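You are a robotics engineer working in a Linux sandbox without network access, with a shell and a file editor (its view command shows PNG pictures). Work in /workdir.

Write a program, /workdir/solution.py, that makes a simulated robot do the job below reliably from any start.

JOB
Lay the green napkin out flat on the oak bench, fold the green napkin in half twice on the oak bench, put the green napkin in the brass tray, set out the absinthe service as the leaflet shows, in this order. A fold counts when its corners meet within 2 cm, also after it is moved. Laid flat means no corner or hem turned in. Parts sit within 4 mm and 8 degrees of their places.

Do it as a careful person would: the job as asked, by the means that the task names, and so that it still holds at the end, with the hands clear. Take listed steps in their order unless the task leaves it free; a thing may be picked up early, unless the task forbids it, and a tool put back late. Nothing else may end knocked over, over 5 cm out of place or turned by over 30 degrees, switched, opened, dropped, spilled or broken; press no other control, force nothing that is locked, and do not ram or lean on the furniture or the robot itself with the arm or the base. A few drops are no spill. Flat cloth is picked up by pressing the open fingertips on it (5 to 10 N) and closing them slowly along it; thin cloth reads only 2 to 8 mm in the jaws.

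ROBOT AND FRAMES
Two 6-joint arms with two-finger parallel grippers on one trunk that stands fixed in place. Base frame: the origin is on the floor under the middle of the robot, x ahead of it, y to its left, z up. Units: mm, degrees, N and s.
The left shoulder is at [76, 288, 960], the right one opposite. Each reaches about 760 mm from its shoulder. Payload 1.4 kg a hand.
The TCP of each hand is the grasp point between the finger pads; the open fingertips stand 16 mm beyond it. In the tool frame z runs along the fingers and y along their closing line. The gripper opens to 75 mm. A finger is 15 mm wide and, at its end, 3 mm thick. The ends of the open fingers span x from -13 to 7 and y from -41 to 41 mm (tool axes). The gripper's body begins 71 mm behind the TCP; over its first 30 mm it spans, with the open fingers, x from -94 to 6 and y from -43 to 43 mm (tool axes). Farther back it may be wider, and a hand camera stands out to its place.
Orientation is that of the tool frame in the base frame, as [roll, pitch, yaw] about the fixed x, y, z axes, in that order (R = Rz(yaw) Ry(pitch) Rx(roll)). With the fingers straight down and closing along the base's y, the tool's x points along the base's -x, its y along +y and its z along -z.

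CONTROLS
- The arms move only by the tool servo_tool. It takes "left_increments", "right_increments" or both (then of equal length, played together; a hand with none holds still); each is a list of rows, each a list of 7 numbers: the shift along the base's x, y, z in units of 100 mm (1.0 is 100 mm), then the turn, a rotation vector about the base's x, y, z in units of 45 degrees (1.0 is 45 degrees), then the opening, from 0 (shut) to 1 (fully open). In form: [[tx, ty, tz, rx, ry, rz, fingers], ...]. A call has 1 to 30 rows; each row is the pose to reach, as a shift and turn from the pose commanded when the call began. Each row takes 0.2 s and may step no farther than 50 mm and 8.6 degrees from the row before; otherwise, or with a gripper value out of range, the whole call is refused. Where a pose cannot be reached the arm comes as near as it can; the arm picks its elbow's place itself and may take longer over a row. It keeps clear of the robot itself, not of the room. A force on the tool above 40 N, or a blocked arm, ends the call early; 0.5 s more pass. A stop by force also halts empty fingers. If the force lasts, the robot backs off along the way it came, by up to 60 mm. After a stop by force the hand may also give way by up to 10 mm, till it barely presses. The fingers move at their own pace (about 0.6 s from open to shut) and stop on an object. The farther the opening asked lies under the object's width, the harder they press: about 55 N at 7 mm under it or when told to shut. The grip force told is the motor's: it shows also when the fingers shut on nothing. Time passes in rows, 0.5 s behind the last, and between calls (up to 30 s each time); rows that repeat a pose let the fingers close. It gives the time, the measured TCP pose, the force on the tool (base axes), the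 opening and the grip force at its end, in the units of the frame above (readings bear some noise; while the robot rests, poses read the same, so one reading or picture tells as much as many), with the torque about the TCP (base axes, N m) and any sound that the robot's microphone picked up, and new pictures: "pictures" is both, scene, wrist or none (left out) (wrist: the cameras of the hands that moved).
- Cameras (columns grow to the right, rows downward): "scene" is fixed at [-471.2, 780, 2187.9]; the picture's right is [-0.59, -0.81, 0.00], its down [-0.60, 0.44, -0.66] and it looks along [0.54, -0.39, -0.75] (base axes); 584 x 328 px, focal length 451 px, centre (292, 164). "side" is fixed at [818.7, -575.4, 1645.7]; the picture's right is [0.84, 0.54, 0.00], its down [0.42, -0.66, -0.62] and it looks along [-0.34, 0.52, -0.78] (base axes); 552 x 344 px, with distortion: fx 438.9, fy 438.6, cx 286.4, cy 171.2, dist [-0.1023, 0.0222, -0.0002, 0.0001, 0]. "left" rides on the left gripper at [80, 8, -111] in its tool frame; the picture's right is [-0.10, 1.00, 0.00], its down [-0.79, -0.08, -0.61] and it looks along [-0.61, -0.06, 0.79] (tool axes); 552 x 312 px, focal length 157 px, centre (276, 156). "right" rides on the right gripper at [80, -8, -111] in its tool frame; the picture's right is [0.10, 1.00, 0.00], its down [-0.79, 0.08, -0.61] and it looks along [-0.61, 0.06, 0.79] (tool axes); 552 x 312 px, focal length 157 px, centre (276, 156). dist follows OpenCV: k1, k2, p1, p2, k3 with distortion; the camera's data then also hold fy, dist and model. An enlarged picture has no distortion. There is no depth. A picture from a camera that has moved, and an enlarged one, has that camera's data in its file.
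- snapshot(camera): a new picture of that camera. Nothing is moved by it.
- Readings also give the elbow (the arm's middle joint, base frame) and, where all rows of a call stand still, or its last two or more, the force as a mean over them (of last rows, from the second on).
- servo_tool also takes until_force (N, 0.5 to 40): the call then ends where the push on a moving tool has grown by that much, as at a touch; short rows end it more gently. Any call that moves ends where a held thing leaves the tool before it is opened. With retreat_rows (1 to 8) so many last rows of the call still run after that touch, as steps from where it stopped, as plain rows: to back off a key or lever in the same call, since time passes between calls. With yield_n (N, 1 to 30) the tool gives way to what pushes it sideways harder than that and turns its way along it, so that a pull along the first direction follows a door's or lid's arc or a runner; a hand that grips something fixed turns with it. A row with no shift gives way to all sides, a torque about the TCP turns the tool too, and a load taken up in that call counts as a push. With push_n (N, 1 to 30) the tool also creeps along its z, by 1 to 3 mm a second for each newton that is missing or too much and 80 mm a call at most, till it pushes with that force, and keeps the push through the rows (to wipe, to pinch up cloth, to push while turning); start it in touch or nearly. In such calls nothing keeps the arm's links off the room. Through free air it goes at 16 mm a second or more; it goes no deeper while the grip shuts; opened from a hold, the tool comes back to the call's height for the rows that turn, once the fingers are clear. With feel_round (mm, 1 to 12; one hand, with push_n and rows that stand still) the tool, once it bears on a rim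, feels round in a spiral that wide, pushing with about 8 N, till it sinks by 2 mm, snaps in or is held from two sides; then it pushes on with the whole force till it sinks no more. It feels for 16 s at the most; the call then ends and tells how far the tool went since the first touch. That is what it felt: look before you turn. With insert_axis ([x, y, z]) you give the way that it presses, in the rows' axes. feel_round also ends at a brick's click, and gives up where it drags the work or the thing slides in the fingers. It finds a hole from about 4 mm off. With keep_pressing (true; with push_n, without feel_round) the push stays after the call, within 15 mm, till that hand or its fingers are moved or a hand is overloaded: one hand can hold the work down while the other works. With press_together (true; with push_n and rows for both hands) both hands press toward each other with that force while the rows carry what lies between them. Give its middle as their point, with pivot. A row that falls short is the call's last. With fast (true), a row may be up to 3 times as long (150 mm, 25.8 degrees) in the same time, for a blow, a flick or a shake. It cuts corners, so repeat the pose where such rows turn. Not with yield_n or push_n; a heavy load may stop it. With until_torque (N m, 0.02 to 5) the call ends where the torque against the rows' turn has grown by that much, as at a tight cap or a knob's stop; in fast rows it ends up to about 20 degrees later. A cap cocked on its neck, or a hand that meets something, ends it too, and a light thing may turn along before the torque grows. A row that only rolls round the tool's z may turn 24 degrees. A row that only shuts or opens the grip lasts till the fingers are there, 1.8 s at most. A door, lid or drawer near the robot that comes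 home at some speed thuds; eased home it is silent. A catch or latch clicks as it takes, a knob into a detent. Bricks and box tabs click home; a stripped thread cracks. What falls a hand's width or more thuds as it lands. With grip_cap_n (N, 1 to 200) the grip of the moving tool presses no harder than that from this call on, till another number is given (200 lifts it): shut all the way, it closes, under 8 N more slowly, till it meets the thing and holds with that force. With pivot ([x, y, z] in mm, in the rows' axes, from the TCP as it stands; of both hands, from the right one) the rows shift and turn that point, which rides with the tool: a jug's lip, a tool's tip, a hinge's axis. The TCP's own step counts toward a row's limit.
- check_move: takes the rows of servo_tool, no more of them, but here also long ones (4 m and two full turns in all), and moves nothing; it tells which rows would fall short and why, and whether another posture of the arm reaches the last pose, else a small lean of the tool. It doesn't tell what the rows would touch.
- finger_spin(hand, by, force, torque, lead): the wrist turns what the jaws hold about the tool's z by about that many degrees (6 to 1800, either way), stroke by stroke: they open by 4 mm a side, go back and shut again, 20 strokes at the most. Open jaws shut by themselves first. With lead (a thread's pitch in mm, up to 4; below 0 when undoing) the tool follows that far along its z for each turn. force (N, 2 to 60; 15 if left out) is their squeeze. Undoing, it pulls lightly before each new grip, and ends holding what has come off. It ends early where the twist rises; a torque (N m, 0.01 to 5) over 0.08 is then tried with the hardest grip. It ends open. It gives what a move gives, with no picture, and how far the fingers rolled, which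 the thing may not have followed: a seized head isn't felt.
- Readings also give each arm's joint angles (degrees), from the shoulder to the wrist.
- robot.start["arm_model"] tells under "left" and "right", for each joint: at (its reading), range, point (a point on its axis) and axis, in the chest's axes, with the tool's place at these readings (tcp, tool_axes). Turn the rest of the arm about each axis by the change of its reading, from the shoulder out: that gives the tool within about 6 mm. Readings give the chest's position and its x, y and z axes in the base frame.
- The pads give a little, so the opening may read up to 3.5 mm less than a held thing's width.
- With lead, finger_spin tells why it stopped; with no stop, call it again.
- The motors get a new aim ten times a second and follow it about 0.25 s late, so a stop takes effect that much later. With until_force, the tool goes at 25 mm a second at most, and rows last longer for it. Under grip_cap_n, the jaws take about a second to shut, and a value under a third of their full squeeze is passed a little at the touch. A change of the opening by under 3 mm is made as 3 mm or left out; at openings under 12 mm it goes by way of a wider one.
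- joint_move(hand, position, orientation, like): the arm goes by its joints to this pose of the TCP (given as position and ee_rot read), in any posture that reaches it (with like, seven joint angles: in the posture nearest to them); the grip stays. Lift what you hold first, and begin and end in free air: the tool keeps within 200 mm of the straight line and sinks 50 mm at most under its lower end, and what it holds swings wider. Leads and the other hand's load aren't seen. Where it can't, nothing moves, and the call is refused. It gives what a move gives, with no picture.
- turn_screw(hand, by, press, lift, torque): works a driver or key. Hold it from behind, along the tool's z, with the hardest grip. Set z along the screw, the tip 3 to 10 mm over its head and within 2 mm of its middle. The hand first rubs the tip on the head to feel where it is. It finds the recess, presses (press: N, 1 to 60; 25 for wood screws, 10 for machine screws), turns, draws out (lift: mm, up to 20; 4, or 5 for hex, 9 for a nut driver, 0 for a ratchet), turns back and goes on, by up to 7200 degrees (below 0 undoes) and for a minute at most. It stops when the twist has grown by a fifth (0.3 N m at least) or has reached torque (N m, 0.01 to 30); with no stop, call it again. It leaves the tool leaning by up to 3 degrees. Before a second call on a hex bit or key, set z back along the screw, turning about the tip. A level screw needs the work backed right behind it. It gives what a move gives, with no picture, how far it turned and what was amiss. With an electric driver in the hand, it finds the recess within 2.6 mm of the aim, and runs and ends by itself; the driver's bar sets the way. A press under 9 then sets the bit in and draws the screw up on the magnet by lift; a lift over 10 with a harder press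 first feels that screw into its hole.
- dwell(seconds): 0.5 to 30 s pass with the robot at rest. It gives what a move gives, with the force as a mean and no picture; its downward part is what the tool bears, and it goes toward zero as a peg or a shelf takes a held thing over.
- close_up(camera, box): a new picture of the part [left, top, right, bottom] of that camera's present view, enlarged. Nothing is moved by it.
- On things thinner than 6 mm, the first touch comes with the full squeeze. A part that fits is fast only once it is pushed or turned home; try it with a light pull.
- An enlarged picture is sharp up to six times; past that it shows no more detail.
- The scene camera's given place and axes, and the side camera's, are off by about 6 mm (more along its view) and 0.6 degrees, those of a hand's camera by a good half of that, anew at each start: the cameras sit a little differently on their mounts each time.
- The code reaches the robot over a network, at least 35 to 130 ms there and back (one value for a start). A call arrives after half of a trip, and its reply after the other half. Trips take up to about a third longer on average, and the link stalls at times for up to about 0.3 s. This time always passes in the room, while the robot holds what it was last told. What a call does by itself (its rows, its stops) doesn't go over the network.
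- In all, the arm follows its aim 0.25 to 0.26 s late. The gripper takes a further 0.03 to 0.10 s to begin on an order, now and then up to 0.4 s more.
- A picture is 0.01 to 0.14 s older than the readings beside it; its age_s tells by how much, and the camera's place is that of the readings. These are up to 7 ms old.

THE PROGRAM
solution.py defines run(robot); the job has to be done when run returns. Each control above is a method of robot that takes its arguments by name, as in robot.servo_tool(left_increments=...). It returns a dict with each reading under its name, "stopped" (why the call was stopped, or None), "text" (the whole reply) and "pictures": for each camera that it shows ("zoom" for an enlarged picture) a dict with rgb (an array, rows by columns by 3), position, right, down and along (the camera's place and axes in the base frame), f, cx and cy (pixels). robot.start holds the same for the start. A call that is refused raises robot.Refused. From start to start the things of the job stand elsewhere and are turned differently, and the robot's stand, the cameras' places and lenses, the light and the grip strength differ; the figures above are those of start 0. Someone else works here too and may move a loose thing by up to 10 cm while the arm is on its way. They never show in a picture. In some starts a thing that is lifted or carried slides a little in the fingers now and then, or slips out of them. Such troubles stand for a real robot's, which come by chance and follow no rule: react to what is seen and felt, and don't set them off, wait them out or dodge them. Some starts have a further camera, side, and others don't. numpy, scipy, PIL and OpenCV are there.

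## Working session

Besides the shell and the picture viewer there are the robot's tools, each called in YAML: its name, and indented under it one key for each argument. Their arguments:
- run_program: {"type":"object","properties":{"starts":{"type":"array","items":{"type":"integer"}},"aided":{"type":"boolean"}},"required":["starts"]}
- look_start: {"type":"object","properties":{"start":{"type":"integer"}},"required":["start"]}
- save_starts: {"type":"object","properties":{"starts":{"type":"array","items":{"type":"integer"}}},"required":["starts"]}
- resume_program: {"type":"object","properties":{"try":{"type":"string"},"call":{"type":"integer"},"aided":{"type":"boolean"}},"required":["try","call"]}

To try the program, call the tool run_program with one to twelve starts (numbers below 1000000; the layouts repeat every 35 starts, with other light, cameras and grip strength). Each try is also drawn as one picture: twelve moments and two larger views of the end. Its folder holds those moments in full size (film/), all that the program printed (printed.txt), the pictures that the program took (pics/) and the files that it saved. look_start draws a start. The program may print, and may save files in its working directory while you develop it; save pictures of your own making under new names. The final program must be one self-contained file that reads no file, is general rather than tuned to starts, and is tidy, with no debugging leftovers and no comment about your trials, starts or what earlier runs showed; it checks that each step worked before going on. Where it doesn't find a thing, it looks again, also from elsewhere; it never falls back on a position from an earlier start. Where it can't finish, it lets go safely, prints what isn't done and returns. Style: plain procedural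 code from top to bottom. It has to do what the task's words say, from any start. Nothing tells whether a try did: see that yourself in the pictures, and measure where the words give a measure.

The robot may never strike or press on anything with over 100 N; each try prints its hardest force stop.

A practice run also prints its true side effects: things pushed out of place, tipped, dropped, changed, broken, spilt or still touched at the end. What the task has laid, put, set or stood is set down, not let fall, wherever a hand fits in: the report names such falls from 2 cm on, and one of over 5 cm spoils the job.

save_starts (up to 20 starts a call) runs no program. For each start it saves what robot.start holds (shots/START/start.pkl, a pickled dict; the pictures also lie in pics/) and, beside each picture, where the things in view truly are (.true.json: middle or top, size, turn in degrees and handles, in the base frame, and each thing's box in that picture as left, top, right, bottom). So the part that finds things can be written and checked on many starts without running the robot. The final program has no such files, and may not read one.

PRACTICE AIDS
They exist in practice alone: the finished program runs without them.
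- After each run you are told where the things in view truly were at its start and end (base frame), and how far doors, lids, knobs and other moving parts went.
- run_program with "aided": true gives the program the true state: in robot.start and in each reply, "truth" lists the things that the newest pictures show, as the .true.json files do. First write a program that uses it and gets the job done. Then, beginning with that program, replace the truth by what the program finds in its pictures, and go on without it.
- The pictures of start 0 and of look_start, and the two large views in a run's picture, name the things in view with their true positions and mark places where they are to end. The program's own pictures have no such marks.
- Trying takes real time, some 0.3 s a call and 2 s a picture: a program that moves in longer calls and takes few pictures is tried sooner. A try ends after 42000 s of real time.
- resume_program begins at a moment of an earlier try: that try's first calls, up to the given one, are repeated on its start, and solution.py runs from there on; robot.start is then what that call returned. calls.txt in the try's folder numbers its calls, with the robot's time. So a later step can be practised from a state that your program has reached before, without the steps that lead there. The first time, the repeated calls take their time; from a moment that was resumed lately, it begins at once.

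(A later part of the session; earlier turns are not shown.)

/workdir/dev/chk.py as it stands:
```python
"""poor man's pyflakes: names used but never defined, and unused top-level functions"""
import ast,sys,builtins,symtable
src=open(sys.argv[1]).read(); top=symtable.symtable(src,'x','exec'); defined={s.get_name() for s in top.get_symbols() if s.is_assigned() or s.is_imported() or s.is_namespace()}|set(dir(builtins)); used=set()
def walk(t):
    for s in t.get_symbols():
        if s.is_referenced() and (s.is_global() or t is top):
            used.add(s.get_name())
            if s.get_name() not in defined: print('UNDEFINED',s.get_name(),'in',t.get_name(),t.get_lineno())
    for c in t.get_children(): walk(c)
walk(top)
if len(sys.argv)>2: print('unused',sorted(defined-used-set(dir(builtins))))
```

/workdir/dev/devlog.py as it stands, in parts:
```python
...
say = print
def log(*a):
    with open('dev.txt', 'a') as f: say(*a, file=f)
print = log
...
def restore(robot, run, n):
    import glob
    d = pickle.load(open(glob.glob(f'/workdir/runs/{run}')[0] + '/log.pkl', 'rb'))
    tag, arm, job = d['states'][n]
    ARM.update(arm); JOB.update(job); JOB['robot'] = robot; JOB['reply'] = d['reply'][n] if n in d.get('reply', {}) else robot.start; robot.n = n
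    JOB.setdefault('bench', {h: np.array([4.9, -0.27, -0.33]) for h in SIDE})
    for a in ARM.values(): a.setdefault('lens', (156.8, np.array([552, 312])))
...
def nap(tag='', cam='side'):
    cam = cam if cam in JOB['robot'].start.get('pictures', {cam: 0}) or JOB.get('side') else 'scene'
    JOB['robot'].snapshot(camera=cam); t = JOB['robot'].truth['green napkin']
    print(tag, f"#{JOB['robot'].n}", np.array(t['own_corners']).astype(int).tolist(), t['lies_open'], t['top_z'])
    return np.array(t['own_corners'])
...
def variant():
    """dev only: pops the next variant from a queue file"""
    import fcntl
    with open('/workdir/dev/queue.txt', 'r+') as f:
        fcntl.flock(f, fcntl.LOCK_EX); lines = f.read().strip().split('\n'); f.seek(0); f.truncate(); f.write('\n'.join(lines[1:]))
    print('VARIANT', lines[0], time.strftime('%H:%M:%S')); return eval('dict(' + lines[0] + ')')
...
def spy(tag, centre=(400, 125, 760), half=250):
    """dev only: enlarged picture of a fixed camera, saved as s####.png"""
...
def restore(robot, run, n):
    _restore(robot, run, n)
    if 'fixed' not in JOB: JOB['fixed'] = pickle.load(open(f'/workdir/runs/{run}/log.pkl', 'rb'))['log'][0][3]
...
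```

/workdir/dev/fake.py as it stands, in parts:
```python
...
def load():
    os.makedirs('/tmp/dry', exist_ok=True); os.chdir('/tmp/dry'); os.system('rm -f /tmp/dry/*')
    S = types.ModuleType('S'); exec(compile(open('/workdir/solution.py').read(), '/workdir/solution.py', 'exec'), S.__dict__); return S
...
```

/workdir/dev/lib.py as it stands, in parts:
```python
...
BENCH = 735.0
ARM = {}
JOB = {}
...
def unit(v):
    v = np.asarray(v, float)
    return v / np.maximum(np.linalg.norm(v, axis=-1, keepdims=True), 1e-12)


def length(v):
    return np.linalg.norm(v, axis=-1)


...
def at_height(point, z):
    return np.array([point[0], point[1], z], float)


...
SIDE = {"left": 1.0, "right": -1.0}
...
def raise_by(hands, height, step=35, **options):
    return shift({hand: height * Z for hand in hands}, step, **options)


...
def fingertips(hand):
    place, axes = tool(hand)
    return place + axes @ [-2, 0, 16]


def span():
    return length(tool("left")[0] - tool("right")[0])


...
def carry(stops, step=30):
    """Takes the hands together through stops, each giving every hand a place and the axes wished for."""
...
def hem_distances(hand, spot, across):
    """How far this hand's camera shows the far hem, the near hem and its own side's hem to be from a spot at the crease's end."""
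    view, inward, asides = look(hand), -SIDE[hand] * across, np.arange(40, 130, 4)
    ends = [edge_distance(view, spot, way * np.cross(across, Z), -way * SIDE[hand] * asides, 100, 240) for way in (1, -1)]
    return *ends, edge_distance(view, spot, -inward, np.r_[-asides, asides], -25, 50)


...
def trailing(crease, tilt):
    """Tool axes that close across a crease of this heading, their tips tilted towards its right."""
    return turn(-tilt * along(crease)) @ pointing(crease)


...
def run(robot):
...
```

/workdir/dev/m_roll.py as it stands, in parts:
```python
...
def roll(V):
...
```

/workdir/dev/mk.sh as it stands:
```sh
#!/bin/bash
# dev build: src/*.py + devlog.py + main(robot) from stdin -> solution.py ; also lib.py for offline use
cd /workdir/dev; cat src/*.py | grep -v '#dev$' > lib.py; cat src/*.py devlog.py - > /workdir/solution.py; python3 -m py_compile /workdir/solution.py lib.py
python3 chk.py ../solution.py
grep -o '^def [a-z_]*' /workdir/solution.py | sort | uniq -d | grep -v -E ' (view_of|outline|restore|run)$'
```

```bash
cd /workdir/dev; cp -r src src_old15; cat > m_tent.py <<'E'
def main(robot):
    v = variant(); restore(robot, v['run'], v['n']); JOB.update(v)
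    across = unit((ARM['left']['aim'][0] - ARM['right']['aim'][0]) * [1, 1, 0])
    for up in (1, 25, 30, 30):
        raise_by(SIDE, up, free=False)
        t = nap('tent')
        for h in SIDE:
            d = hem_distances(h, fingertips(h), across); say(h[0], int(fingertips(h)[2] - 735), np.round([d[0] - d[1], d[0] + d[1]]), end=' ')
        say()
    half = span() / 2
    lifted = {hand: (at_height(ARM[hand]["aim"][0], BENCH + 212), ARM[hand]["aim"][1]) for hand in SIDE}
    steps = v.get('steps') or ((635, 190, 10), (630, 176, 10), (475, 149, 10), (400, 90, 20), (338, 20, 30), (323, 12, 30))
    stops = [lifted] + [{hand: (np.array([x, JOB["lane"] + 15 + side * half, BENCH + 16 + height]), trailing(90, tilt)) for hand, side in SIDE.items()} for x, height, tilt in steps]
    carry(stops[:2], 20); spy('hung', (620, JOB['lane'] - 150, 790), 110)
    carry(stops[2:3], 20); say(spy('mid', (500, JOB['lane'] - 150, 790), 110).astype(int).tolist())
    carry(stops[3:], 20); t = spy('strip'); say('strip', length(t - np.roll(t, 1, 0)).astype(int))
E
./mk.sh < m_tent.py; printf "run='109_start427',n=296\nrun='109_start442',n=338\nrun='109_start426',n=278\n" > queue.txt
```

```text
(no output)
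```

resume_program:
  try: "109_start427"
  call: 296
  aided: true

```text
start 427: the program ran to its end; ended at 699 s after 22 calls; force stops 0; side effects: guest napkin is still touched; picture: runs/110_start427/film.png
truly, at the start (base frame, mm): green napkin middle [499.0, 104.0, 758.0], its own corners [[436.0, 115.0, 736.0], [488.0, -4.0, 736.0], [492.0, 109.0, 806.0], [510.0, 226.0, 736.0]], 18% lying open; oak bench top [587.0, 220.0, 735.0], turned -90.0 degrees; linen tray top [413.0, 407.0, 739.0], turned -90.0 degrees; walnut serving plank middle [491.0, -194.0, 766.0], turned -89.0 degrees; reservoir glass middle [399.0, -161.0, 789.0], turned -88.0 degrees; small carafe middle [260.0, -375.0, 800.0], turned -138.0 degrees; absinthe miniature middle [407.0, -379.0, 784.0], turned 66.0 degrees; dripper bowl middle [265.0, -133.0, 756.0], turned 73.0 degrees; absinthe sugar cube middle [326.0, -384.0, 752.0], turned 31.0 degrees; carafe stopper middle [272.0, -226.0, 759.0], turned -42.0 degrees; stirrer middle [361.0, -370.0, 803.0], turned -88.0 degrees; absinthe board middle [387.0, -257.0, 753.0], turned -88.0 degrees; brass tray middle [413.0, 407.0, 746.0], turned -90.0 degrees
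truly, at the end (base frame, mm): green napkin middle [418.0, 179.0, 737.0], its own corners [[514.0, 367.0, 736.0], [499.0, -10.0, 736.0], [500.0, -13.0, 736.0], [513.0, 362.0, 738.0]], 51% lying open; oak bench top [587.0, 220.0, 735.0], turned -90.0 degrees; linen tray top [357.0, 506.0, 739.0], turned -95.0 degrees; walnut serving plank middle [491.0, -194.0, 766.0], turned -89.0 degrees; reservoir glass middle [399.0, -161.0, 789.0], turned -88.0 degrees; small carafe middle [260.0, -375.0, 800.0], turned -138.0 degrees; absinthe miniature middle [407.0, -379.0, 784.0], turned 66.0 degrees; dripper bowl middle [387.0, -273.0, 756.0], turned 78.0 degrees; absinthe sugar cube middle [326.0, -384.0, 752.0], turned 31.0 degrees; carafe stopper middle [272.0, -226.0, 759.0], turned -42.0 degrees; stirrer middle [361.0, -370.0, 803.0], turned -88.0 degrees; brass tray middle [357.0, 506.0, 746.0], turned -95.0 degrees; absinthe board middle [387.0, -257.0, 753.0], turned -88.0 degrees
l 11 [  4. 336.] r 10 [ -1. 351.] 
l 35 [  4. 323.] r 36 [ -6. 340.] 
l 66 [  6. 282.] r 65 [ -5. 306.] 
l 95 [  5. 239.] r 97 [ -0. 259.] 
[[652, 361, 741], [605, 5, 757], [631, -13, 760], [663, 355, 746]]
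strip [  5 377   3 375]
```

resume_program:
  try: "109_start442"
  call: 338
  aided: true

```text
start 442: the program ran to its end; ended at 764 s after 22 calls; force stops 1, the hardest at 42 N; side effects: guest napkin is still touched; picture: runs/111_start442/film.png
truly, at the start (base frame, mm): green napkin middle [499.0, 104.0, 758.0], its own corners [[436.0, 115.0, 736.0], [488.0, -4.0, 736.0], [492.0, 109.0, 806.0], [510.0, 226.0, 736.0]], 18% lying open; oak bench top [587.0, 220.0, 735.0], turned -90.0 degrees; linen tray top [410.0, 434.0, 739.0], turned -68.0 degrees; walnut serving plank middle [517.0, -259.0, 766.0], turned -93.0 degrees; reservoir glass middle [307.0, -365.0, 789.0], turned 1.0 degrees; small carafe middle [427.0, -145.0, 800.0], turned 100.0 degrees; absinthe miniature middle [384.0, -222.0, 784.0], turned -86.0 degrees; dripper bowl middle [328.0, -120.0, 756.0], turned 21.0 degrees; absinthe sugar cube middle [370.0, -311.0, 752.0], turned -176.0 degrees; carafe stopper middle [238.0, -289.0, 759.0], turned -174.0 degrees; stirrer middle [367.0, -365.0, 803.0], turned -93.0 degrees; absinthe board middle [402.0, -253.0, 753.0], turned -93.0 degrees; brass tray middle [410.0, 434.0, 746.0], turned -68.0 degrees
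truly, at the end (base frame, mm): green napkin middle [416.0, 137.0, 738.0], its own corners [[477.0, 336.0, 738.0], [509.0, -40.0, 736.0], [512.0, -55.0, 736.0], [513.0, 322.0, 736.0]], 52% lying open; oak bench top [587.0, 220.0, 735.0], turned -90.0 degrees; linen tray top [377.0, 489.0, 739.0], turned -69.0 degrees; walnut serving plank middle [517.0, -259.0, 766.0], turned -93.0 degrees; reservoir glass middle [307.0, -365.0, 789.0], turned 1.0 degrees; small carafe middle [427.0, -145.0, 800.0], turned 100.0 degrees; absinthe miniature middle [384.0, -222.0, 784.0], turned -86.0 degrees; dripper bowl middle [315.0, -175.0, 756.0], turned 21.0 degrees; absinthe sugar cube middle [370.0, -311.0, 752.0], turned -176.0 degrees; carafe stopper middle [238.0, -289.0, 759.0], turned -174.0 degrees; stirrer middle [367.0, -365.0, 803.0], turned -93.0 degrees; brass tray middle [377.0, 489.0, 746.0], turned -69.0 degrees; absinthe board middle [402.0, -253.0, 753.0], turned -93.0 degrees
l 12 [ 27. 337.] r 16 [  4. 345.] 
l 39 [ 35. 324.] r 40 [  1. 330.] 
l 68 [ 43. 285.] r 70 [ -0. 298.] 
l 98 [nan nan] r 97 [  1. 251.] 
[[633, 334, 757], [614, -36, 755], [672, -53, 757], [659, 317, 736]]
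strip [ 38 377  15 377]
```

resume_program:
  try: "109_start426"
  call: 278
  aided: true

```text
start 426: the program ran to its end; ended at 649 s after 22 calls; force stops 0; side effects: guest napkin is still touched; picture: runs/112_start426/film.png
truly, at the start (base frame, mm): green napkin middle [499.0, 104.0, 758.0], its own corners [[436.0, 115.0, 736.0], [488.0, -4.0, 736.0], [492.0, 109.0, 806.0], [510.0, 226.0, 736.0]], 18% lying open; oak bench top [587.0, 220.0, 735.0], turned -90.0 degrees; linen tray top [401.0, 405.0, 739.0], turned -61.0 degrees; walnut serving plank middle [499.0, -262.0, 766.0], turned -88.0 degrees; reservoir glass middle [401.0, -207.0, 789.0], turned -174.0 degrees; small carafe middle [400.0, -289.0, 800.0], turned -91.0 degrees; absinthe miniature middle [399.0, -379.0, 784.0], turned 130.0 degrees; dripper bowl middle [250.0, -220.0, 756.0], turned -80.0 degrees; absinthe sugar cube middle [237.0, -294.0, 752.0], turned -22.0 degrees; carafe stopper middle [298.0, -394.0, 759.0], turned -21.0 degrees; stirrer middle [359.0, -381.0, 804.0], turned -88.0 degrees; absinthe board middle [384.0, -267.0, 753.0], turned -88.0 degrees; brass tray middle [401.0, 405.0, 746.0], turned -61.0 degrees
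truly, at the end (base frame, mm): green napkin middle [413.0, 118.0, 738.0], its own corners [[496.0, 310.0, 736.0], [499.0, -64.0, 736.0], [504.0, -68.0, 736.0], [498.0, 307.0, 740.0]], 49% lying open; oak bench top [587.0, 220.0, 735.0], turned -90.0 degrees; linen tray top [385.0, 478.0, 739.0], turned -57.0 degrees; walnut serving plank middle [499.0, -262.0, 766.0], turned -88.0 degrees; reservoir glass middle [401.0, -207.0, 789.0], turned -174.0 degrees; small carafe middle [400.0, -289.0, 800.0], turned -91.0 degrees; absinthe miniature middle [399.0, -379.0, 784.0], turned 130.0 degrees; dripper bowl middle [250.0, -220.0, 756.0], turned -80.0 degrees; absinthe sugar cube middle [237.0, -294.0, 752.0], turned -22.0 degrees; carafe stopper middle [298.0, -394.0, 759.0], turned -21.0 degrees; stirrer middle [359.0, -381.0, 804.0], turned -88.0 degrees; brass tray middle [385.0, 478.0, 746.0], turned -57.0 degrees; absinthe board middle [384.0, -267.0, 753.0], turned -88.0 degrees; small wooden bin middle [700.0, -280.0, 772.0], turned -73.0 degrees
l 12 [  2. 334.] r 13 [  8. 329.] 
l 37 [  2. 322.] r 38 [  6. 326.] 
l 66 [  7. 282.] r 67 [  6. 300.] 
l 98 [  6. 234.] r 96 [ 12. 255.] 
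[[618, 306, 741], [606, -54, 758], [622, -63, 754], [651, 306, 743]]
strip [  5 374   6 375]
```

```bash
cd /workdir/dev; ls ../runs/109_start442/pics | grep left | grep png | awk -F_ '$1>=0' | tr '\n' ' ' | cut -c1-1500; python3 - <<'E'
import pickle
for run,a,b in(('109_start442',309,339),('102_start417',305,326)):
    d=pickle.load(open(f'/workdir/runs/{run}/log.pkl','rb'))['log']
    for i in range(a,b):
        n,kw,r,p=d[i]; print(run[-3:],i,n,kw.get('camera',''),r.get('left_position'),r.get('left_ee_rot'),r.get('left_force'),r.get('left_ft_torque'),r.get('left_opening'))
E
```

```text
000_left.png 003_left.png 006_left.png 010_left.png 013_left.png 017_left.png 020_left.png 024_left.png 027_left.png 031_left.png 034_left.png 038_left.png 041_left.png 352_left.png 357_left.png 365_left.png 371_left.png 373_left.png 
442 309 snapshot side None None None None None
442 310 snapshot left None None None None None
442 311 snapshot right None None None None None
442 312 servo_tool  [439.6, 291.2, 767.0] [-179.7, -2.2, -91.1] [0.0, 0.5, 0.1] [0.03, 0.03, -0.03] 50.2
442 313 servo_tool  [439.0, 292.5, 754.6] [-179.6, -1.6, -91.3] [0.2, -0.6, 0.7] [-0.03, 0.01, 0.02] 50.2
442 314 servo_tool  [438.2, 291.9, 752.6] [-179.7, -1.8, -91.4] [-0.8, 0.9, 6.3] [0.03, 0.07, 0.02] 50.4
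442 315 snapshot left None None None None None
442 316 snapshot right None None None None None
442 317 servo_tool  [443.0, 291.9, 755.8] [-178.9, -1.8, -91.6] [0.3, 0.4, -1.0] [0.0, 0.02, 0.04] 50.2
442 318 servo_tool  [439.1, 291.6, 764.4] [-179.7, -2.0, -91.3] [1.2, 0.3, -0.7] [0.04, -0.03, -0.01] 50.2
442 319 servo_tool  [432.4, 293.6, 765.6] [-179.6, -2.0, -91.1] [1.8, 0.6, -1.1] [0.02, 0.01, 0.03] 50.2
442 320 servo_tool  [432.8, 293.4, 753.5] [-179.6, -2.3, -91.4] [-0.1, 0.1, 1.7] [0.04, 0.04, 0.04] 50.2
442 321 servo_tool  [432.7, 292.2, 752.4] [-179.7, -1.8, -91.3] [0.1, 0.5, 7.6] [0.03, 0.1, -0.07] 50.4
442 322 snapshot left None None None None None
442 323 servo_tool  [433.3, 291.0, 754.5] [-179.3, -2.1, -91.2] [2.1, 1.9, -0.5] [0.01, 0.04, -0.04] 50.2
442 324 servo_tool  [435.6, 292.5, 765.4] [-179.4, -1.7, -91.5] [-0.1, -0.4, -1.2] [-0.04, -0.02, 0.02] 50.2
442 325 servo_tool  [435.7, 292.0, 768.2] [-179.5, -1.9, -91.7] [0.3, -0.2, -1.0] [0.01, 0.0, 0.03] 50.2
442 326 servo_tool  [434.6, 291.6, 754.4] [-179.5, -2.1, -91.1] [0.6, -0.2, 1.2] [0.01, 0.04, -0.02] 50.2
442 327 servo_tool  [435.3, 292.8, 752.9] [-179.7, -1.8, -91.5] [-3.4, -0.1, 4.2] [0.0, 0.09, 0.05] 50.4
442 328 snapshot left None None None None None
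442 329 servo_tool  [434.7, 291.6, 752.7] [-179.7, -2.1, -91.4] [0.8, 0.6, 6.7] [0.03, 0.03, 0.02] 13.9
442 330 snapshot left None None None None None
442 331 snapshot right None None None None None
442 332 servo_tool  [435.5, 292.3, 754.1] [-179.5, -1.8, -91.3] [0.9, 0.0, -0.8] [-0.04, 0.0, -0.02] 13.4
442 333 servo_tool  [433.4, 291.8, 754.9] [180.0, -2.2, -91.2] [1.7, 0.0, -1.3] [0.02, 0.01, -0.03] 13.4
442 334 servo_tool  [432.4, 291.1, 755.3] [179.8, -2.3, -91.2] [0.9, 1.5, 0.9] [0.01, 0.0, -0.01] 2.3
442 335 servo_tool  [431.6, 291.1, 755.8] [179.8, -2.3, -91.2] [1.8, -0.2, -0.3] [0.03, 0.02, 0.02] 2.1
442 336 servo_tool  [431.6, 291.2, 755.8] [179.8, -2.3, -91.1] [1.5, 1.1, 0.5] [0.02, 0.01, -0.02] 1.9
442 337 servo_tool  [436.5, 295.2, 764.4] [-179.6, -1.6, -91.4] [0.4, -0.7, -0.1] [-0.01, -0.02, 0.03] 1.9
442 338 snapshot side None None None None None
417 305 servo_tool  [336.6, 332.8, 1011.9] [-179.0, 15.8, -178.0] [2.2, -0.7, 0.7] [0.06, 0.02, -0.01] 74.9
417 306 close_up right None None None None None
417 307 servo_tool  [441.0, 385.5, 823.1] [-178.0, 0.6, -89.2] [-1.4, -1.1, -0.9] [-0.01, 0.0, 0.01] 49.7
417 308 snapshot side None None None None None
417 309 snapshot left None None None None None
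417 310 snapshot right None None None None None
417 311 servo_tool  [437.4, 378.3, 770.0] [-177.6, 0.3, -89.2] [0.5, 0.8, 1.0] [0.02, 0.03, -0.01] 49.7
417 312 servo_tool  [436.2, 375.3, 755.7] [-178.2, 0.0, -89.3] [-0.8, 0.9, 0.7] [0.0, 0.05, 0.01] 49.7
417 313 servo_tool  [435.6, 378.5, 752.4] [-178.5, 0.0, -88.9] [-0.7, -1.3, 4.8] [0.06, 0.08, -0.03] 49.7
417 314 snapshot left None None None None None
417 315 snapshot right None None None None None
417 316 servo_tool  [436.6, 375.9, 752.1] [-178.4, 0.0, -89.3] [-3.1, -1.1, 5.4] [0.0, 0.01, 0.03] 14.0
417 317 snapshot left None None None None None
417 318 snapshot right None None None None None
417 319 servo_tool  [435.9, 375.1, 754.7] [-178.7, -0.3, -89.3] [-0.1, 1.2, -1.4] [0.0, -0.01, -0.01] 13.8
417 320 servo_tool  [437.3, 375.7, 756.5] [-178.1, -0.1, -89.3] [1.8, 0.1, 0.0] [0.02, 0.05, -0.04] 13.8
417 321 servo_tool  [438.1, 375.8, 757.0] [-177.9, 0.0, -89.3] [1.4, 0.5, 0.2] [0.03, 0.03, 0.0] 2.1
417 322 servo_tool  [437.9, 375.8, 756.9] [-177.9, 0.0, -89.3] [0.4, 0.7, -0.5] [0.02, 0.0, -0.03] 2.1
417 323 servo_tool  [438.2, 375.9, 757.0] [-177.9, 0.0, -89.3] [0.7, 0.3, 0.4] [0.01, 0.02, -0.01] 1.8
417 324 servo_tool  [436.7, 375.3, 763.6] [-178.3, -0.2, -89.3] [-0.3, 0.6, -1.0] [0.01, -0.01, -0.01] 1.8
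417 325 snapshot side None None None None None
```

```bash
cd /workdir/dev; cat plog.py; python3 plog.py 109_start442 right 174 183; python3 plog.py 109_start449 left 190 202;  python3 plog.py 102_start397 right 188 196; sed -n 20,46p ../runs/109_start449/dev.txt | cut -c1-200
```

```text
import sys,pickle,glob,numpy as np
from lib import *
np.set_printoptions(precision=1,suppress=True,linewidth=190)
run,h,a,b=sys.argv[1],sys.argv[2],int(sys.argv[3]),int(sys.argv[4])
d=pickle.load(open(glob.glob(f'/workdir/runs/{run}*')[0]+'/log.pkl','rb'))
ARM.update(d['arm'])
for i,(name,kw,r,p) in enumerate(d['log']):
    if a<=i<=b and h+'_position' in r and kw.get(h+'_increments'):
        q=read_joints(h,r)+ARM[h]['offset']; o=r.get('orders',{}).get(h)
        P,R=forward(h,q)
        print(i,len(kw.get(h+'_increments',[])),P,'aim',o[2][0] if o else '','tilt %.2f'%np.degrees(R[2,1]),'y->%.0f'%heading(R[:,1]),'F',r[h+'_force'],'T',r[h+'_ft_torque'],'op',r[h+'_opening'],r[h+'_gripper_force'],r.get('stopped') or '')
175 6 [321.7 -31.7 776.2] aim [319.3 -32.7 773. ] tilt 0.48 y->21 F [-0.5, 0.4, -0.5] T [-0.02, -0.05, 0.06] op 1.9 54.0 
176 6 [320.6 -29.8 768.7] aim [319.3 -32.7 766. ] tilt 0.73 y->21 F [-0.6, -0.2, 1.8] T [-0.03, 0.05, 0.08] op 1.9 54.2 
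177 8 [321.4 -29.2 762.7] aim [319.3 -32.7 754. ] tilt 0.80 y->21 F [-1.1, -0.2, 4.5] T [-0.05, -0.01, 0.04] op 1.9 53.7 
178 6 [321.4 -29.3 761.6] aim [319.3 -32.7 751. ] tilt 0.80 y->21 F [-2.0, -1.2, 10.0] T [-0.2, 0.02, 0.0] op 1.9 54.1 
179 17 [322.3 -29.7 756.6] aim [319.3 -32.7 751. ] tilt 0.80 y->21 F [-0.6, -1.1, 5.7] T [-0.09, -0.09, 0.02] op 12.8 0.1 stopped in row 2 (right hand): the force on the tool passed its limit at 42 N (the readings are from after the stop); the commanded pose is now the measured one
180 15 [293.6 -36.3 757.6] aim [320.5 -31.4 754.5] tilt 2.08 y->20 F [2.2, 0.4, 1.2] T [-0.03, 0.06, 0.03] op 69.5 0.1 
181 6 [290.3 -42.3 755.8] aim [286.5 -45.  753. ] tilt 0.69 y->20 F [-0.8, 0.4, 1.5] T [0.0, 0.0, -0.02] op 69.5 0.1 
182 9 [288.7 -46.8 842.1] aim [286.5 -45.  841. ] tilt 0.06 y->21 F [-0.6, 1.0, -1.2] T [0.04, 0.02, -0.03] op 69.5 0.1 
191 30 [466.9 189.9 945.8] aim [335.  195.9 765. ] tilt 2.03 y->-31 F [2.3, -0.4, 1.1] T [0.0, -0.01, -0.01] op 1.9 50.8 
192 23 [340.4 185.7 758.7] aim [335.  195.9 765. ] tilt 1.55 y->-31 F [1.9, -1.6, 0.0] T [-0.01, -0.01, -0.05] op 1.9 50.9 
194 6 [338.8 193.2 765.7] aim [336.  197.7 773. ] tilt 0.81 y->-30 F [1.2, -1.0, -1.6] T [-0.05, -0.05, 0.0] op 1.9 51.5 
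195 6 [338.4 193.7 765. ] aim [336.  197.7 766. ] tilt 0.81 y->-30 F [0.4, -0.4, 0.2] T [-0.03, -0.02, 0.0] op 1.9 50.9 
196 8 [339.6 193.9 756. ] aim [336.  197.7 754. ] tilt 0.77 y->-30 F [-3.0, -1.6, 13.3] T [0.0, 0.0, -0.01] op 1.9 51.0 
197 6 [339.7 193.5 755.5] aim [336.  197.7 751. ] tilt 0.76 y->-30 F [-2.9, -3.5, 16.4] T [-0.02, 0.02, 0.0] op 1.9 51.0 
198 17 [340.6 193.5 753.8] aim [336.  197.7 751. ] tilt 0.83 y->-30 F [-1.7, -0.6, 6.8] T [-0.01, -0.07, -0.01] op 12.9 0.0 stopped in row 2 (left hand): the force on the tool passed its limit at 59 N (the readings are from after the stop); the commanded pose is now the measured one
199 15 [312.9 213.4 753.2] aim [339.  195.3 752.4] tilt 1.47 y->-30 F [2.1, -1.0, 0.2] T [-0.01, 0.01, -0.01] op 70.1 0.1 
200 6 [307.5 212.6 753.9] aim [305.7 215.2 753. ] tilt 0.71 y->-30 F [2.1, 0.0, -1.2] T [-0.03, -0.02, 0.05] op 70.1 0.2 
201 8 [305.6 215.2 841.8] aim [305.7 215.2 841. ] tilt -0.06 y->-30 F [-0.2, 0.7, -1.3] T [-0.01, 0.02, -0.03] op 70.1 0.1 
189 6 [331.  -14.  778.5] aim [326.  -22.9 773. ] tilt 1.80 y->81 F [0.6, 0.3, -1.8] T [-0.01, 0.01, 0.04] op 1.8 51.0 
190 6 [332.  -17.1 769.2] aim [326.  -22.9 766. ] tilt 1.64 y->81 F [0.0, 0.9, 0.5] T [0.06, 0.01, 0.04] op 1.8 50.8 
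191 8 [331.3 -17.8 763.5] aim [326.  -22.9 754. ] tilt 1.39 y->81 F [-0.7, 0.1, 6.1] T [-0.03, -0.01, 0.0] op 1.8 51.8 
192 6 [331.3 -17.9 761.5] aim [326.  -22.9 751. ] tilt 1.43 y->81 F [0.7, 0.0, 9.6] T [-0.05, -0.14, -0.04] op 1.8 50.5 
193 17 [330.5 -18.8 755.8] aim [326.  -22.9 751. ] tilt 1.29 y->81 F [0.9, -0.6, 5.3] T [0.0, 0.01, 0.0] op 12.8 0.2 stopped in row 2 (right hand): the force on the tool passed its limit at 43 N (the readings are from after the stop); the commanded pose is now the measured one
194 15 [324.3 -51.3 756.1] aim [327.9 -19.8 753.5] tilt 1.65 y->81 F [2.3, 2.4, -0.2] T [-0.05, 0.07, -0.03] op 70.0 0.0 
195 6 [321.9 -57.1 755.3] aim [320.5 -57.4 753. ] tilt 0.18 y->81 F [-1.2, 0.9, 2.0] T [0.04, -0.01, -0.04] op 70.0 0.1 
196 9 [322.8 -56.3 845. ] aim [320.5 -57.4 841. ] tilt 0.58 y->81 F [-0.1, -0.3, -0.7] T [-0.01, -0.02, -0.03] op 70.0 0.1 
   bite 1.5 True
dragged #119 [[479, 65, 736], [571, -34, 738], [542, 269, 736], [489, 273, 736]] 0.23 881.0
== mark dragged call 119 t=263.2 real 371
   corners [([559.0, -47.0], 119, 4.1), ([479.0, -25.0], 43, 10.9)]
   take 15 right lean 30 body->177 cam->177 q=[ 34.  68.  53.  34. 107.  33.]
taut 379 #145 [[360, -21, 799], [382, -128, 1032], [417, 133, 916], [393, 276, 914]] 0.18 1081.0
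triangle #149 [[341, -30, 736], [607, -124, 742], [493, 140, 736], [514, 252, 736]] 0.57 789.0
== mark triangle call 149 t=334.1 real 537
   corners [([331.0, -38.0], 17, 2.9), ([636.0, 225.0], -117, 6.3), ([500.0, 228.0], -86, 9.2), ([654.0, -35.0], 151, 24.6)]
   take 13 left lean 0 body->-180 cam->107 q=[ 48.  64.  60.  56.  90. -25.]
!! call 159 None ['left hand out of reach, approached as far as the arm can: row 3 (row 3: the arm would meet the other arm; short by 3.0 mm and 0.0 degrees)']
!! call 160 None ['left hand out of reach, approached as far as the arm can: row 1 (row 1: the arm would meet the other arm; short by 7.0 mm and 1.0 degrees)']
!! call 161 None ['left hand out of reach, approached as far as the arm can: row 1 (row 1: the arm would meet the other arm; short by 9.0 mm and 2.0 degrees)']
!! call 162 None ['left hand out of reach, approached as far as the arm can: row 1 (row 1: the arm would meet the other arm; short by 26.0 mm and 3.0 degrees)']
!! call 164 None ['left hand out of reach, approached as far as the arm can: row 1 (row 1: the arm would meet the other arm; short by 19.0 mm and 3.0 degrees)']
!! call 173 None ['left hand out of reach, approached as far as the arm can: row 1 (row 1: the arm would meet the other arm; short by 10.0 mm and 1.0 degrees)']
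!! call 174 None ['left hand out of reach, approached as far as the arm can: row 1 (row 1: the arm would meet the other arm; short by 9.0 mm and 2.0 degrees)']
!! call 175 None ['left hand out of reach, approached as far as the arm can: row 1 (row 1: the arm would meet the other arm; short by 9.0 mm and 2.0 degrees)']
!! call 176 None ['left hand out of reach, approached as far as the arm can: row 1 (row 1: the arm would meet the other arm; short by 21.0 mm and 2.0 degrees)']
!! call 178 None ['left hand out of reach, approached as far as the arm can: row 1 (row 1: the arm would meet the other arm; short by 15.0 mm and 2.0 degrees)']
taut 301 #190 [[401, 188, 1111], [401, -85, 1087], [400, -119, 817], [431, 222, 814]] 0.12 1134.0
   carry cost 17.1
swept #193 [[334, 182, 739], [337, -75, 736], [598, -127, 739], [593, 241, 736]] 0.71 768.0
!! call 198 stopped in row 2 (left hand): the force on the tool passed its limit at 59 N (the readings are from after the stop); the commanded pose is now the measured one []
free #202 [[309, 204, 752], [327, -67, 736], [598, -119, 739], [588, 248, 736]] 0.72 772.0
   sides [283. 272. 276. 367.] diag [434. 409.] h [16.  0.  3.  0.]
== mark free call 202 t=440.2 real 907
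```

```bash
cd /workdir/dev; cat src/00_head.py src/10_arm.py
```

```text
"""Spreads and folds the napkin, puts it in the tray and sets out the absinthe service.

Lengths are in mm, angles in degrees, places in the base frame.
"""
import cv2
import numpy as np
from scipy import ndimage
from scipy.optimize import least_squares
from scipy.spatial.distance import cdist
from scipy.spatial.transform import Rotation
from scipy.stats import theilslopes

X, Y, Z = STILL = np.eye(3)
BENCH = 735.0
ARM = {}
JOB = {}


class Unfinished(Exception):
    """A step that could not be brought to its end."""


# ---------------------------------------------------------------- geometry

def unit(v):
    v = np.asarray(v, float)
    return v / np.maximum(np.linalg.norm(v, axis=-1, keepdims=True), 1e-12)


def length(v):
    return np.linalg.norm(v, axis=-1)


def turn(vector):
    """The rotation matrix of a rotation vector in degrees."""
    return Rotation.from_rotvec(np.radians(vector)).as_matrix()


def turn_of(matrix):
    return np.degrees(Rotation.from_matrix(matrix).as_rotvec())


def heading(v):
    return np.degrees(np.arctan2(v[1], v[0]))


def along(angle):
    angle = np.radians(angle)
    return np.stack([np.cos(angle), np.sin(angle), np.zeros_like(angle)], -1)


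def wrap(angle, period=360):
    return (angle + period / 2) % period - period / 2


def at_height(point, z):
    return np.array([point[0], point[1], z], float)


def pointing(yaw=0.0, lean=0.0, lean_to=None):
    """Tool axes: fingers down and closing across `yaw`, their tips leant out towards `lean_to`."""
    axis = along((yaw if lean_to is None else lean_to) - 90)
    return turn(axis * lean) @ turn(Z * yaw) @ np.diag([-1.0, 1.0, -1.0])


# ---------------------------------------------------------------- arm model

SIDE = {"left": 1.0, "right": -1.0}
SHOULDER = {hand: np.array([60.0, 300.0 * side, 960.0]) for hand, side in SIDE.items()}
UPPER_ARM, FOREARM, FOREARM_BEND, WRIST = 264.0, 252.2, 13.76, 74.0
HAND = np.array([44.0, 0.0, 166.3])
RANGE = np.array([[-148, 173], [-88, 118], [22, 175], [-88, 88], [2, 178], [-118, 118]], float)
SAG = np.array([0, 0.02, 0.04, 0.17, 0.3, 0])
BACKLASH = np.array([0.14, 0.1, 0.0, 0.12, 0.04, 0.08])
DRAG = np.array([1.0, 0.3, 0.3, 0.06, 0.08, 0.1])
STIFFNESS = np.radians([80, 80, 80, 10, 10, 10])
FULL_OPENING = 75.0
TRUNK = np.array([160, 860])  # its front and its top


def other_hand(hand):
    return "left" if hand == "right" else "right"


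def link_angles(q):
    return np.radians([q[..., 1], q[..., 1] + q[..., 2] - FOREARM_BEND, q[..., 1] + q[..., 2] + q[..., 3]])


def forward(hand, q):
    """Place and axes of the tool for one set of joint angles, or for many."""
    side, q = SIDE[hand], np.asarray(q, float)
    yaw = np.radians(-side * q[..., 0])
    upper, fore, wrist = link_angles(q)
    out = 20 + UPPER_ARM * np.sin(upper) + FOREARM * np.sin(fore) + WRIST * np.sin(wrist)
    up = UPPER_ARM * np.cos(upper) + FOREARM * np.cos(fore) + WRIST * np.cos(wrist)
    axes = Rotation.from_euler("ZYX", np.stack([yaw, wrist, np.radians(side * (90 - q[..., 4]))], -1)).as_matrix()
    axes = axes @ turn(-side * q[..., 5:] * Z)
    return SHOULDER[hand] + np.stack([out * np.cos(yaw), out * np.sin(yaw), up], -1) + axes @ HAND, axes


def joints(hand, place, axes):
    """The joint angles for a tool pose; out of reach, the elbow comes out overstretched."""
    side = SIDE[hand]
    wrist = place - axes @ HAND - SHOULDER[hand]
    yaw = heading(wrist)
    x, _, z = (turn(Z * -yaw) @ axes).T
    pitch = np.arctan2(z[0], z[2]) % (2 * np.pi)
    out, up = length(wrist[:2]) - 20 - WRIST * np.sin(pitch), wrist[2] - WRIST * np.cos(pitch)
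    stretch = (out ** 2 + up ** 2 - UPPER_ARM ** 2 - FOREARM ** 2) / (2 * UPPER_ARM * FOREARM)
    bend = np.arccos(np.clip(stretch, -1, 1))
    shoulder = np.degrees(np.arctan2(out, up) - np.arctan2(FOREARM * np.sin(bend), UPPER_ARM + FOREARM * np.cos(bend)))
    elbow = np.degrees(bend - max(0, stretch - 1)) + FOREARM_BEND
    normal = np.array([np.cos(pitch), 0, -np.sin(pitch)])
    return np.array([-side * yaw, shoulder, elbow, np.degrees(pitch) - shoulder - elbow,
                     90 + side * np.degrees(np.arcsin(np.clip(z[1], -1, 1))),
                     side * np.degrees(np.arctan2(x @ np.cross(normal, z), x @ normal))])


def leeway(hand, place, axes):
    """How many degrees the tightest joint has left at this pose; below 0 it is out of reach."""
    q = joints(hand, place, axes) - ARM[hand]["offset"]
    return min((q - RANGE[:, 0]).min(), (RANGE[:, 1] - q).min())


def weight_on_joints(hand, q):
    """The torques (N m) that the arm's own weight puts on its joints."""
    upper, fore, wrist = np.sin(link_angles(q))
    tilt = np.radians(q[4] - 90)
    on_wrist = wrist * (1.05 + 0.62 * np.cos(tilt)) + 0.07 * np.cos(link_angles(q)[2]) * np.cos(np.radians(q[5]))
    on_elbow = on_wrist + 5.44 * fore
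    return np.array([0, on_elbow + 8.93 * upper, on_elbow, on_wrist, -0.62 * np.sin(tilt) * -np.cos(link_angles(q)[2]), 0])


def push_on_joints(hand, q):
    """The torques (N m) that the motors need for the force that the tool is to exert."""
    return ARM[hand]["push"] @ slopes(hand, q)[:3] * np.degrees(0.001)


def slack(hand, q, way):
    """How far the links stand from their motors by sag and backlash, after moving that way."""
    weight = weight_on_joints(hand, q) - push_on_joints(hand, q)
    return SAG * weight + BACKLASH * np.tanh((weight - DRAG * way) / (0.6 * DRAG))


def friction(hand, q):
    """How far each motor's order has to lead it, to move it backward and to move it forward."""
    usual = np.array([0.42, 0.35 + 0.11 * abs(weight_on_joints(hand, q)[1]), 0.95, 0.8, 0.8, 0.75])
    return ARM[hand]["friction"] * [-usual, usual]


# ---------------------------------------------------------------- moving

def read_pose(hand, reply):
    return np.array(reply[hand + "_position"]), Rotation.from_euler("xyz", reply[hand + "_ee_rot"], degrees=True).as_matrix()


def slopes(hand, q):
    """The tool's shift and turn for a degree of each joint."""
    (place, axes), (places, all_axes) = forward(hand, q), forward(hand, q + 0.01 * np.eye(6))
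    return np.c_[places - place, turn_of(all_axes @ axes.T)].T / 0.01


def read_joints(hand, reply):
    """The motors' angles, from their own readings and the reading of the tool's pose together."""
    q = np.delete(reply[hand + "_joint angles"], 2)
    (place, axes), (read_place, read_axes) = forward(hand, q), read_pose(hand, reply)
    noise = np.array([0.12] * 3 + [0.04] * 3)
    table = slopes(hand, q) / noise[:, None]
    return q + np.linalg.solve(table.T @ table + np.eye(6) / 0.035 ** 2, table.T @ (np.r_[read_place - place, turn_of(read_axes @ axes.T)] / noise))


def take_readings(reply):
    JOB["reply"] = reply
    for hand, arm in ARM.items():
        q = read_joints(hand, reply)
        step = q - arm["motors"]
        arm["way"] = np.clip(arm["way"] + np.where(abs(step) > 0.06, step, 0) / 0.16, -1, 1)
        arm["motors"], arm["opening"] = q, reply[hand + "_opening"]
    return reply


def wake(robot):
    """Sets up what is known of the arms before they have moved."""
    JOB.clear()
    JOB["robot"] = robot
    for hand in SIDE:
        model, camera = robot.start["arm_model"][hand], robot.start["pictures"][hand]
        axes = turn(turn_of(np.array(model["tool_axes"]).T))
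        place = np.array(model["tcp"]) + robot.start["chest position"]
        q = read_joints(hand, robot.start)
        ARM[hand] = dict(motors=q, order=q, way=np.zeros(6), offset=np.zeros(6), aim=(place, axes), push=np.zeros(3), friction=np.ones((2, 6)), unsure=False,
                         grip=robot.start[hand + "_opening"], inner=-SIDE[hand], askew=0, lens=(camera["f"], np.array(camera["rgb"].shape[1::-1])),
                         mount_error=np.zeros(6), mount=(axes.T @ (camera["position"] - place), axes.T @ camera_axes(camera)))
    take_readings(robot.start)


def true_joints(hand):
    arm = ARM[hand]
    return arm["motors"] + arm["offset"] + slack(hand, arm["motors"], arm["way"])


def tool(hand):
    """Where the tool truly is."""
    return forward(hand, true_joints(hand))


def send(orders, grips, rest=3, **options):
    """Plays joint orders with their openings, for one hand or both, and rests so many rows. Returns the last reply."""
    robot, count = JOB["robot"], max(len(order) for order in orders.values()) + rest
    orders = {hand: np.array([ARM[hand]["order"], *order] + [order[-1]] * (count - len(order))) for hand, order in orders.items()}
    grips = {hand: np.array([ARM[hand]["grip"], *grip] + [grip[-1]] * (count - len(grip))) for hand, grip in grips.items()}
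    parts = np.ones(count)
    limit = 2.9 if options.get("fast") else 0.96
    for hand, order in orders.items():
        places, axes = forward(hand, order)
        parts = np.max([parts, length(np.diff(places, axis=0)) / 50 / limit,
                        length(turn_of(axes[1:] @ axes[:-1].transpose(0, 2, 1))) / 8.6 / limit], axis=0)
    times = np.concatenate([k + np.arange(1, n + 1) / n for k, n in enumerate(np.ceil(parts).astype(int))])
    for first in range(0, len(times), 30):
        rows = {}
        for hand, arm in ((hand, ARM[hand]) for hand in orders):
            table = np.c_[orders[hand], grips[hand]]
            table = np.stack([np.interp(times[first:first + 30], np.arange(count + 1), column) for column in table.T], 1)
            (place, axes), (places, all_axes) = forward(hand, arm["order"]), forward(hand, table[:, :6])
            rows[hand + "_increments"] = np.c_[(places - place) / 100, turn_of(all_axes @ axes.T) / 45,
                                               np.clip(table[:, 6] / FULL_OPENING, 0, 1)].tolist()
            arm["order"], arm["grip"] = table[-1, :6], table[-1, 6]
        reply = take_readings(robot.servo_tool(**rows, **options))
        if reply["stopped"] or "out of reach" in reply["text"]:
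            for hand, arm in ((hand, ARM[hand]) for hand in orders):
                lead = 0 if reply["stopped"] else np.clip(9 * arm["way"], *friction(hand, arm["motors"]))
                arm.update(order=arm["motors"] + lead, aim=tool(hand), push=np.zeros(3), unsure=True)
            reply["stopped"] = reply["stopped"] or "out of reach"
            break
    return reply


def renew_order(hand):
    """After a stop it is only roughly known what the arm was last told; this tells it its pose anew."""
    place, axes = forward(hand, ARM[hand]["order"])
    try:
        take_readings(JOB["robot"].joint_move(hand=hand, position=place.tolist(), like=JOB["reply"][hand + "_joint angles"],
                                              orientation=Rotation.from_matrix(axes).as_euler("xyz", degrees=True).tolist()))
        ARM[hand]["unsure"] = bool(JOB["reply"]["stopped"])
        log('   renewed', hand, lead_of(hand))  #dev
    except JOB["robot"].Refused as e:  #dev
        log('   renew refused', e)  #dev
    except JOB["robot"].Refused:
        pass


def lead_of(hand):
    """By how much each motor's order lies ahead of it against the friction."""
    arm = ARM[hand]
    return arm["order"] - arm["motors"] - push_on_joints(hand, arm["motors"]) / STIFFNESS


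def orders_for(hand, path, push=None):
    """The motor orders that take the links along a path of true joint angles, leading the friction.

    The force that the tool exerts changes evenly to `push` on the way.
    """
    arm = ARM[hand]
    last, lead, way = true_joints(hand), lead_of(hand), arm["way"]
    orders = []
    for q, arm["push"] in zip(path, np.linspace(arm["push"], arm["push"] if push is None else push, len(path) + 1)[1:]):
        moves = abs(q - last) > 0.07
        way = np.where(moves, np.sign(q - last), way)
        lead = np.clip(np.where(moves, 9 * way, lead), *friction(hand, q))
        last = np.where(moves, q, last)
        order = q - arm["offset"] - slack(hand, q, way) + lead + push_on_joints(hand, q) / STIFFNESS
        orders.append(np.clip(order, RANGE[:, 0] - [0, 0, 4, 0, 0, 0], RANGE[:, 1] - 1))
    return orders


def line(start, end, step, count=None):
    """Poses along a straight line, the start left out."""
    spin = turn_of(end[1] @ start[1].T)
    count = count or max(1, int(np.ceil(max(length(end[0] - start[0]) / step, length(spin) / min(7.0, step / 3)))))
    return [(start[0] + (end[0] - start[0]) * k, turn(spin * k) @ start[1]) for k in np.arange(1, count + 1) / count]


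def drive(paths, grip=None, push=None, free=True, **options):
    """Takes each hand through its true joint angles, one set a row, easing into the last.

    A move that ends in free air tells how much friction the joints have.
    """
    starts = {hand: true_joints(hand) for hand in paths}
    paths = {hand: np.array([starts[hand], *path]) for hand, path in paths.items()}
    paths = {hand: [*path[1:-1], *(path[-1] - np.outer([0.45, 0.15, 0], path[-1] - path[-2]))] for hand, path in paths.items()}
    reply = send({hand: orders_for(hand, path, push) for hand, path in paths.items()},
                 {hand: [ARM[hand]["grip"] if grip is None else grip] * len(path) for hand, path in paths.items()}, **options)
    for hand, path in paths.items():
        travel = path[-1] - [starts[hand], *path][-5:][0]
        if free and not reply["stopped"] and ARM[hand]["unsure"]:
            if tool(hand)[0][2] > BENCH + 50:
                renew_order(hand)
        elif free and not reply["stopped"]:
            share = np.where([travel < -0.7, travel > 0.7], np.clip(lead_of(hand) / friction(hand, path[-1]), 0.6, 1.5), 1)
            ARM[hand]["friction"] = np.clip(ARM[hand]["friction"] * share ** 0.4, 0.45, 1.9)
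    return reply


def follow(paths, grip=None, **options):
    """Takes each hand through its list of true tool poses, one a row."""
    for hand, path in paths.items():
        ARM[hand]["aim"] = path[-1]
    return drive({hand: [joints(hand, *pose) for pose in path] for hand, path in paths.items()}, grip, **options)


def move(hand, *stops, step=35, grip=None, **options):
    """Straight lines through stops, each a place or a (place, axes) pair."""
    path = [ARM[hand]["aim"]]
    for stop in stops:
        path += line(path[-1], stop if isinstance(stop, tuple) else (np.asarray(stop, float), path[-1][1]), step)
    return follow({hand: path[1:]}, grip, **options)


def settle(hand, margin=1.0, tries=4):
    """Brings the joints that stuck short of the aim up to it anew, from above. Returns the miss."""
    goal = joints(hand, *ARM[hand]["aim"])
    for _ in range(tries):
        q = true_joints(hand)
        effect = slopes(hand, q) * (goal - q) * np.array([1, 1, 1, 1.2, 1.2, 1.2])[:, None]
        if length(effect.sum(1)) < margin:
            break
        stuck = length(effect.T) > min(0.45 * margin, 0.9 * length(effect.T).max())
        end = np.where(stuck, goal, q)
        back = end - stuck * np.where([0, 1, 1, 1, 0, 0], [0, 1, 1, -1, 0, 0], np.sign(goal - q))
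        drive({hand: [back, back, back, (back + end) / 2, end]})
    return length(tool(hand)[0] - ARM[hand]["aim"][0])


def set_fingers(hands, opening, rows=1, **options):
    """Opens or shuts the fingers over so many rows while the arms keep their orders."""
    hands = [hands] if isinstance(hands, str) else hands
    return send({hand: [ARM[hand]["order"]] * rows for hand in hands},
                {hand: list(np.linspace(ARM[hand]["grip"], opening, rows + 1)[1:]) for hand in hands}, **options)


# Balls, each a middle in the tool's axes and a radius, that cover the hand but for its fingertips.
HAND_BALLS = np.array([[-44, 0, -235, 84], [-44, 0, -166, 62], [-44, 0, -112, 42], [30, 0, -135, 22], [85, 0, -118, 30]]
                      + [[x, y, z, radius] for y in (-30, 30) for x, z, radius in ((-78, -87, 22), (-44, -87, 24), (-10, -87, 22), (-55, -55, 18),
                                                                                  (-20, -50, 24), (-12, -20, 18))], float)


def balls(hand, place, axes):
    """Balls that cover the hand, the forearm and the upper arm near the elbow."""
    q = joints(hand, place, axes)
    upper, fore, _ = link_angles(q)
    out = along(-SIDE[hand] * q[0])
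    upper_arm = SHOULDER[hand] + 20 * out + np.outer([0.5, 0.75, 1], UPPER_ARM * (np.sin(upper) * out + np.cos(upper) * Z))
    forearm = upper_arm[-1] + np.outer([0.25, 0.5, 0.75, 1], FOREARM * (np.sin(fore) * out + np.cos(fore) * Z))
    return np.r_[np.c_[place + HAND_BALLS[:, :3] @ axes.T, HAND_BALLS[:, 3]], np.c_[np.r_[upper_arm, forearm], np.full(7, 60)]]


def room_between(one, other):
    """The room between the balls of two arms, for one posture of each or many. The robot gives its elbows a wider berth."""
    one, other = one[..., None, :], other[..., None, :, :]
    berth = 30 * (np.arange(other.shape[-2]) == len(HAND_BALLS) + 2)
    return (length(one[..., :3] - other[..., :3]) - one[..., 3] - other[..., 3] - np.maximum(berth[:, None], berth)).min((-2, -1))


def clearance(poses, posts=None, berth=83):
    """The least room that the arms have, from each other, the trunk, the bench and these posts (x, y, radius, top)."""
    parts = [balls(hand, *pose) for hand, pose in poses.items()]
    every = np.concatenate(parts)
    posts = JOB.get("posts", []) if posts is None else posts
    room = min((length(np.maximum(every[:, [0, 2]] - TRUNK + (25, 37), 0)) - berth).min(), (every[:, 2] - every[:, 3]).min() - BENCH)
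    if len(posts):
        posts = np.array(posts)
        gaps = np.maximum([cdist(every[:, :2], posts[:, :2]) - posts[:, 2], every[:, 2:3] - posts[:, 3]], 0)
        room = min(room, (np.hypot(*gaps) - every[:, 3:]).min())
    return min(room, room_between(*parts)) if len(parts) == 2 else room
```

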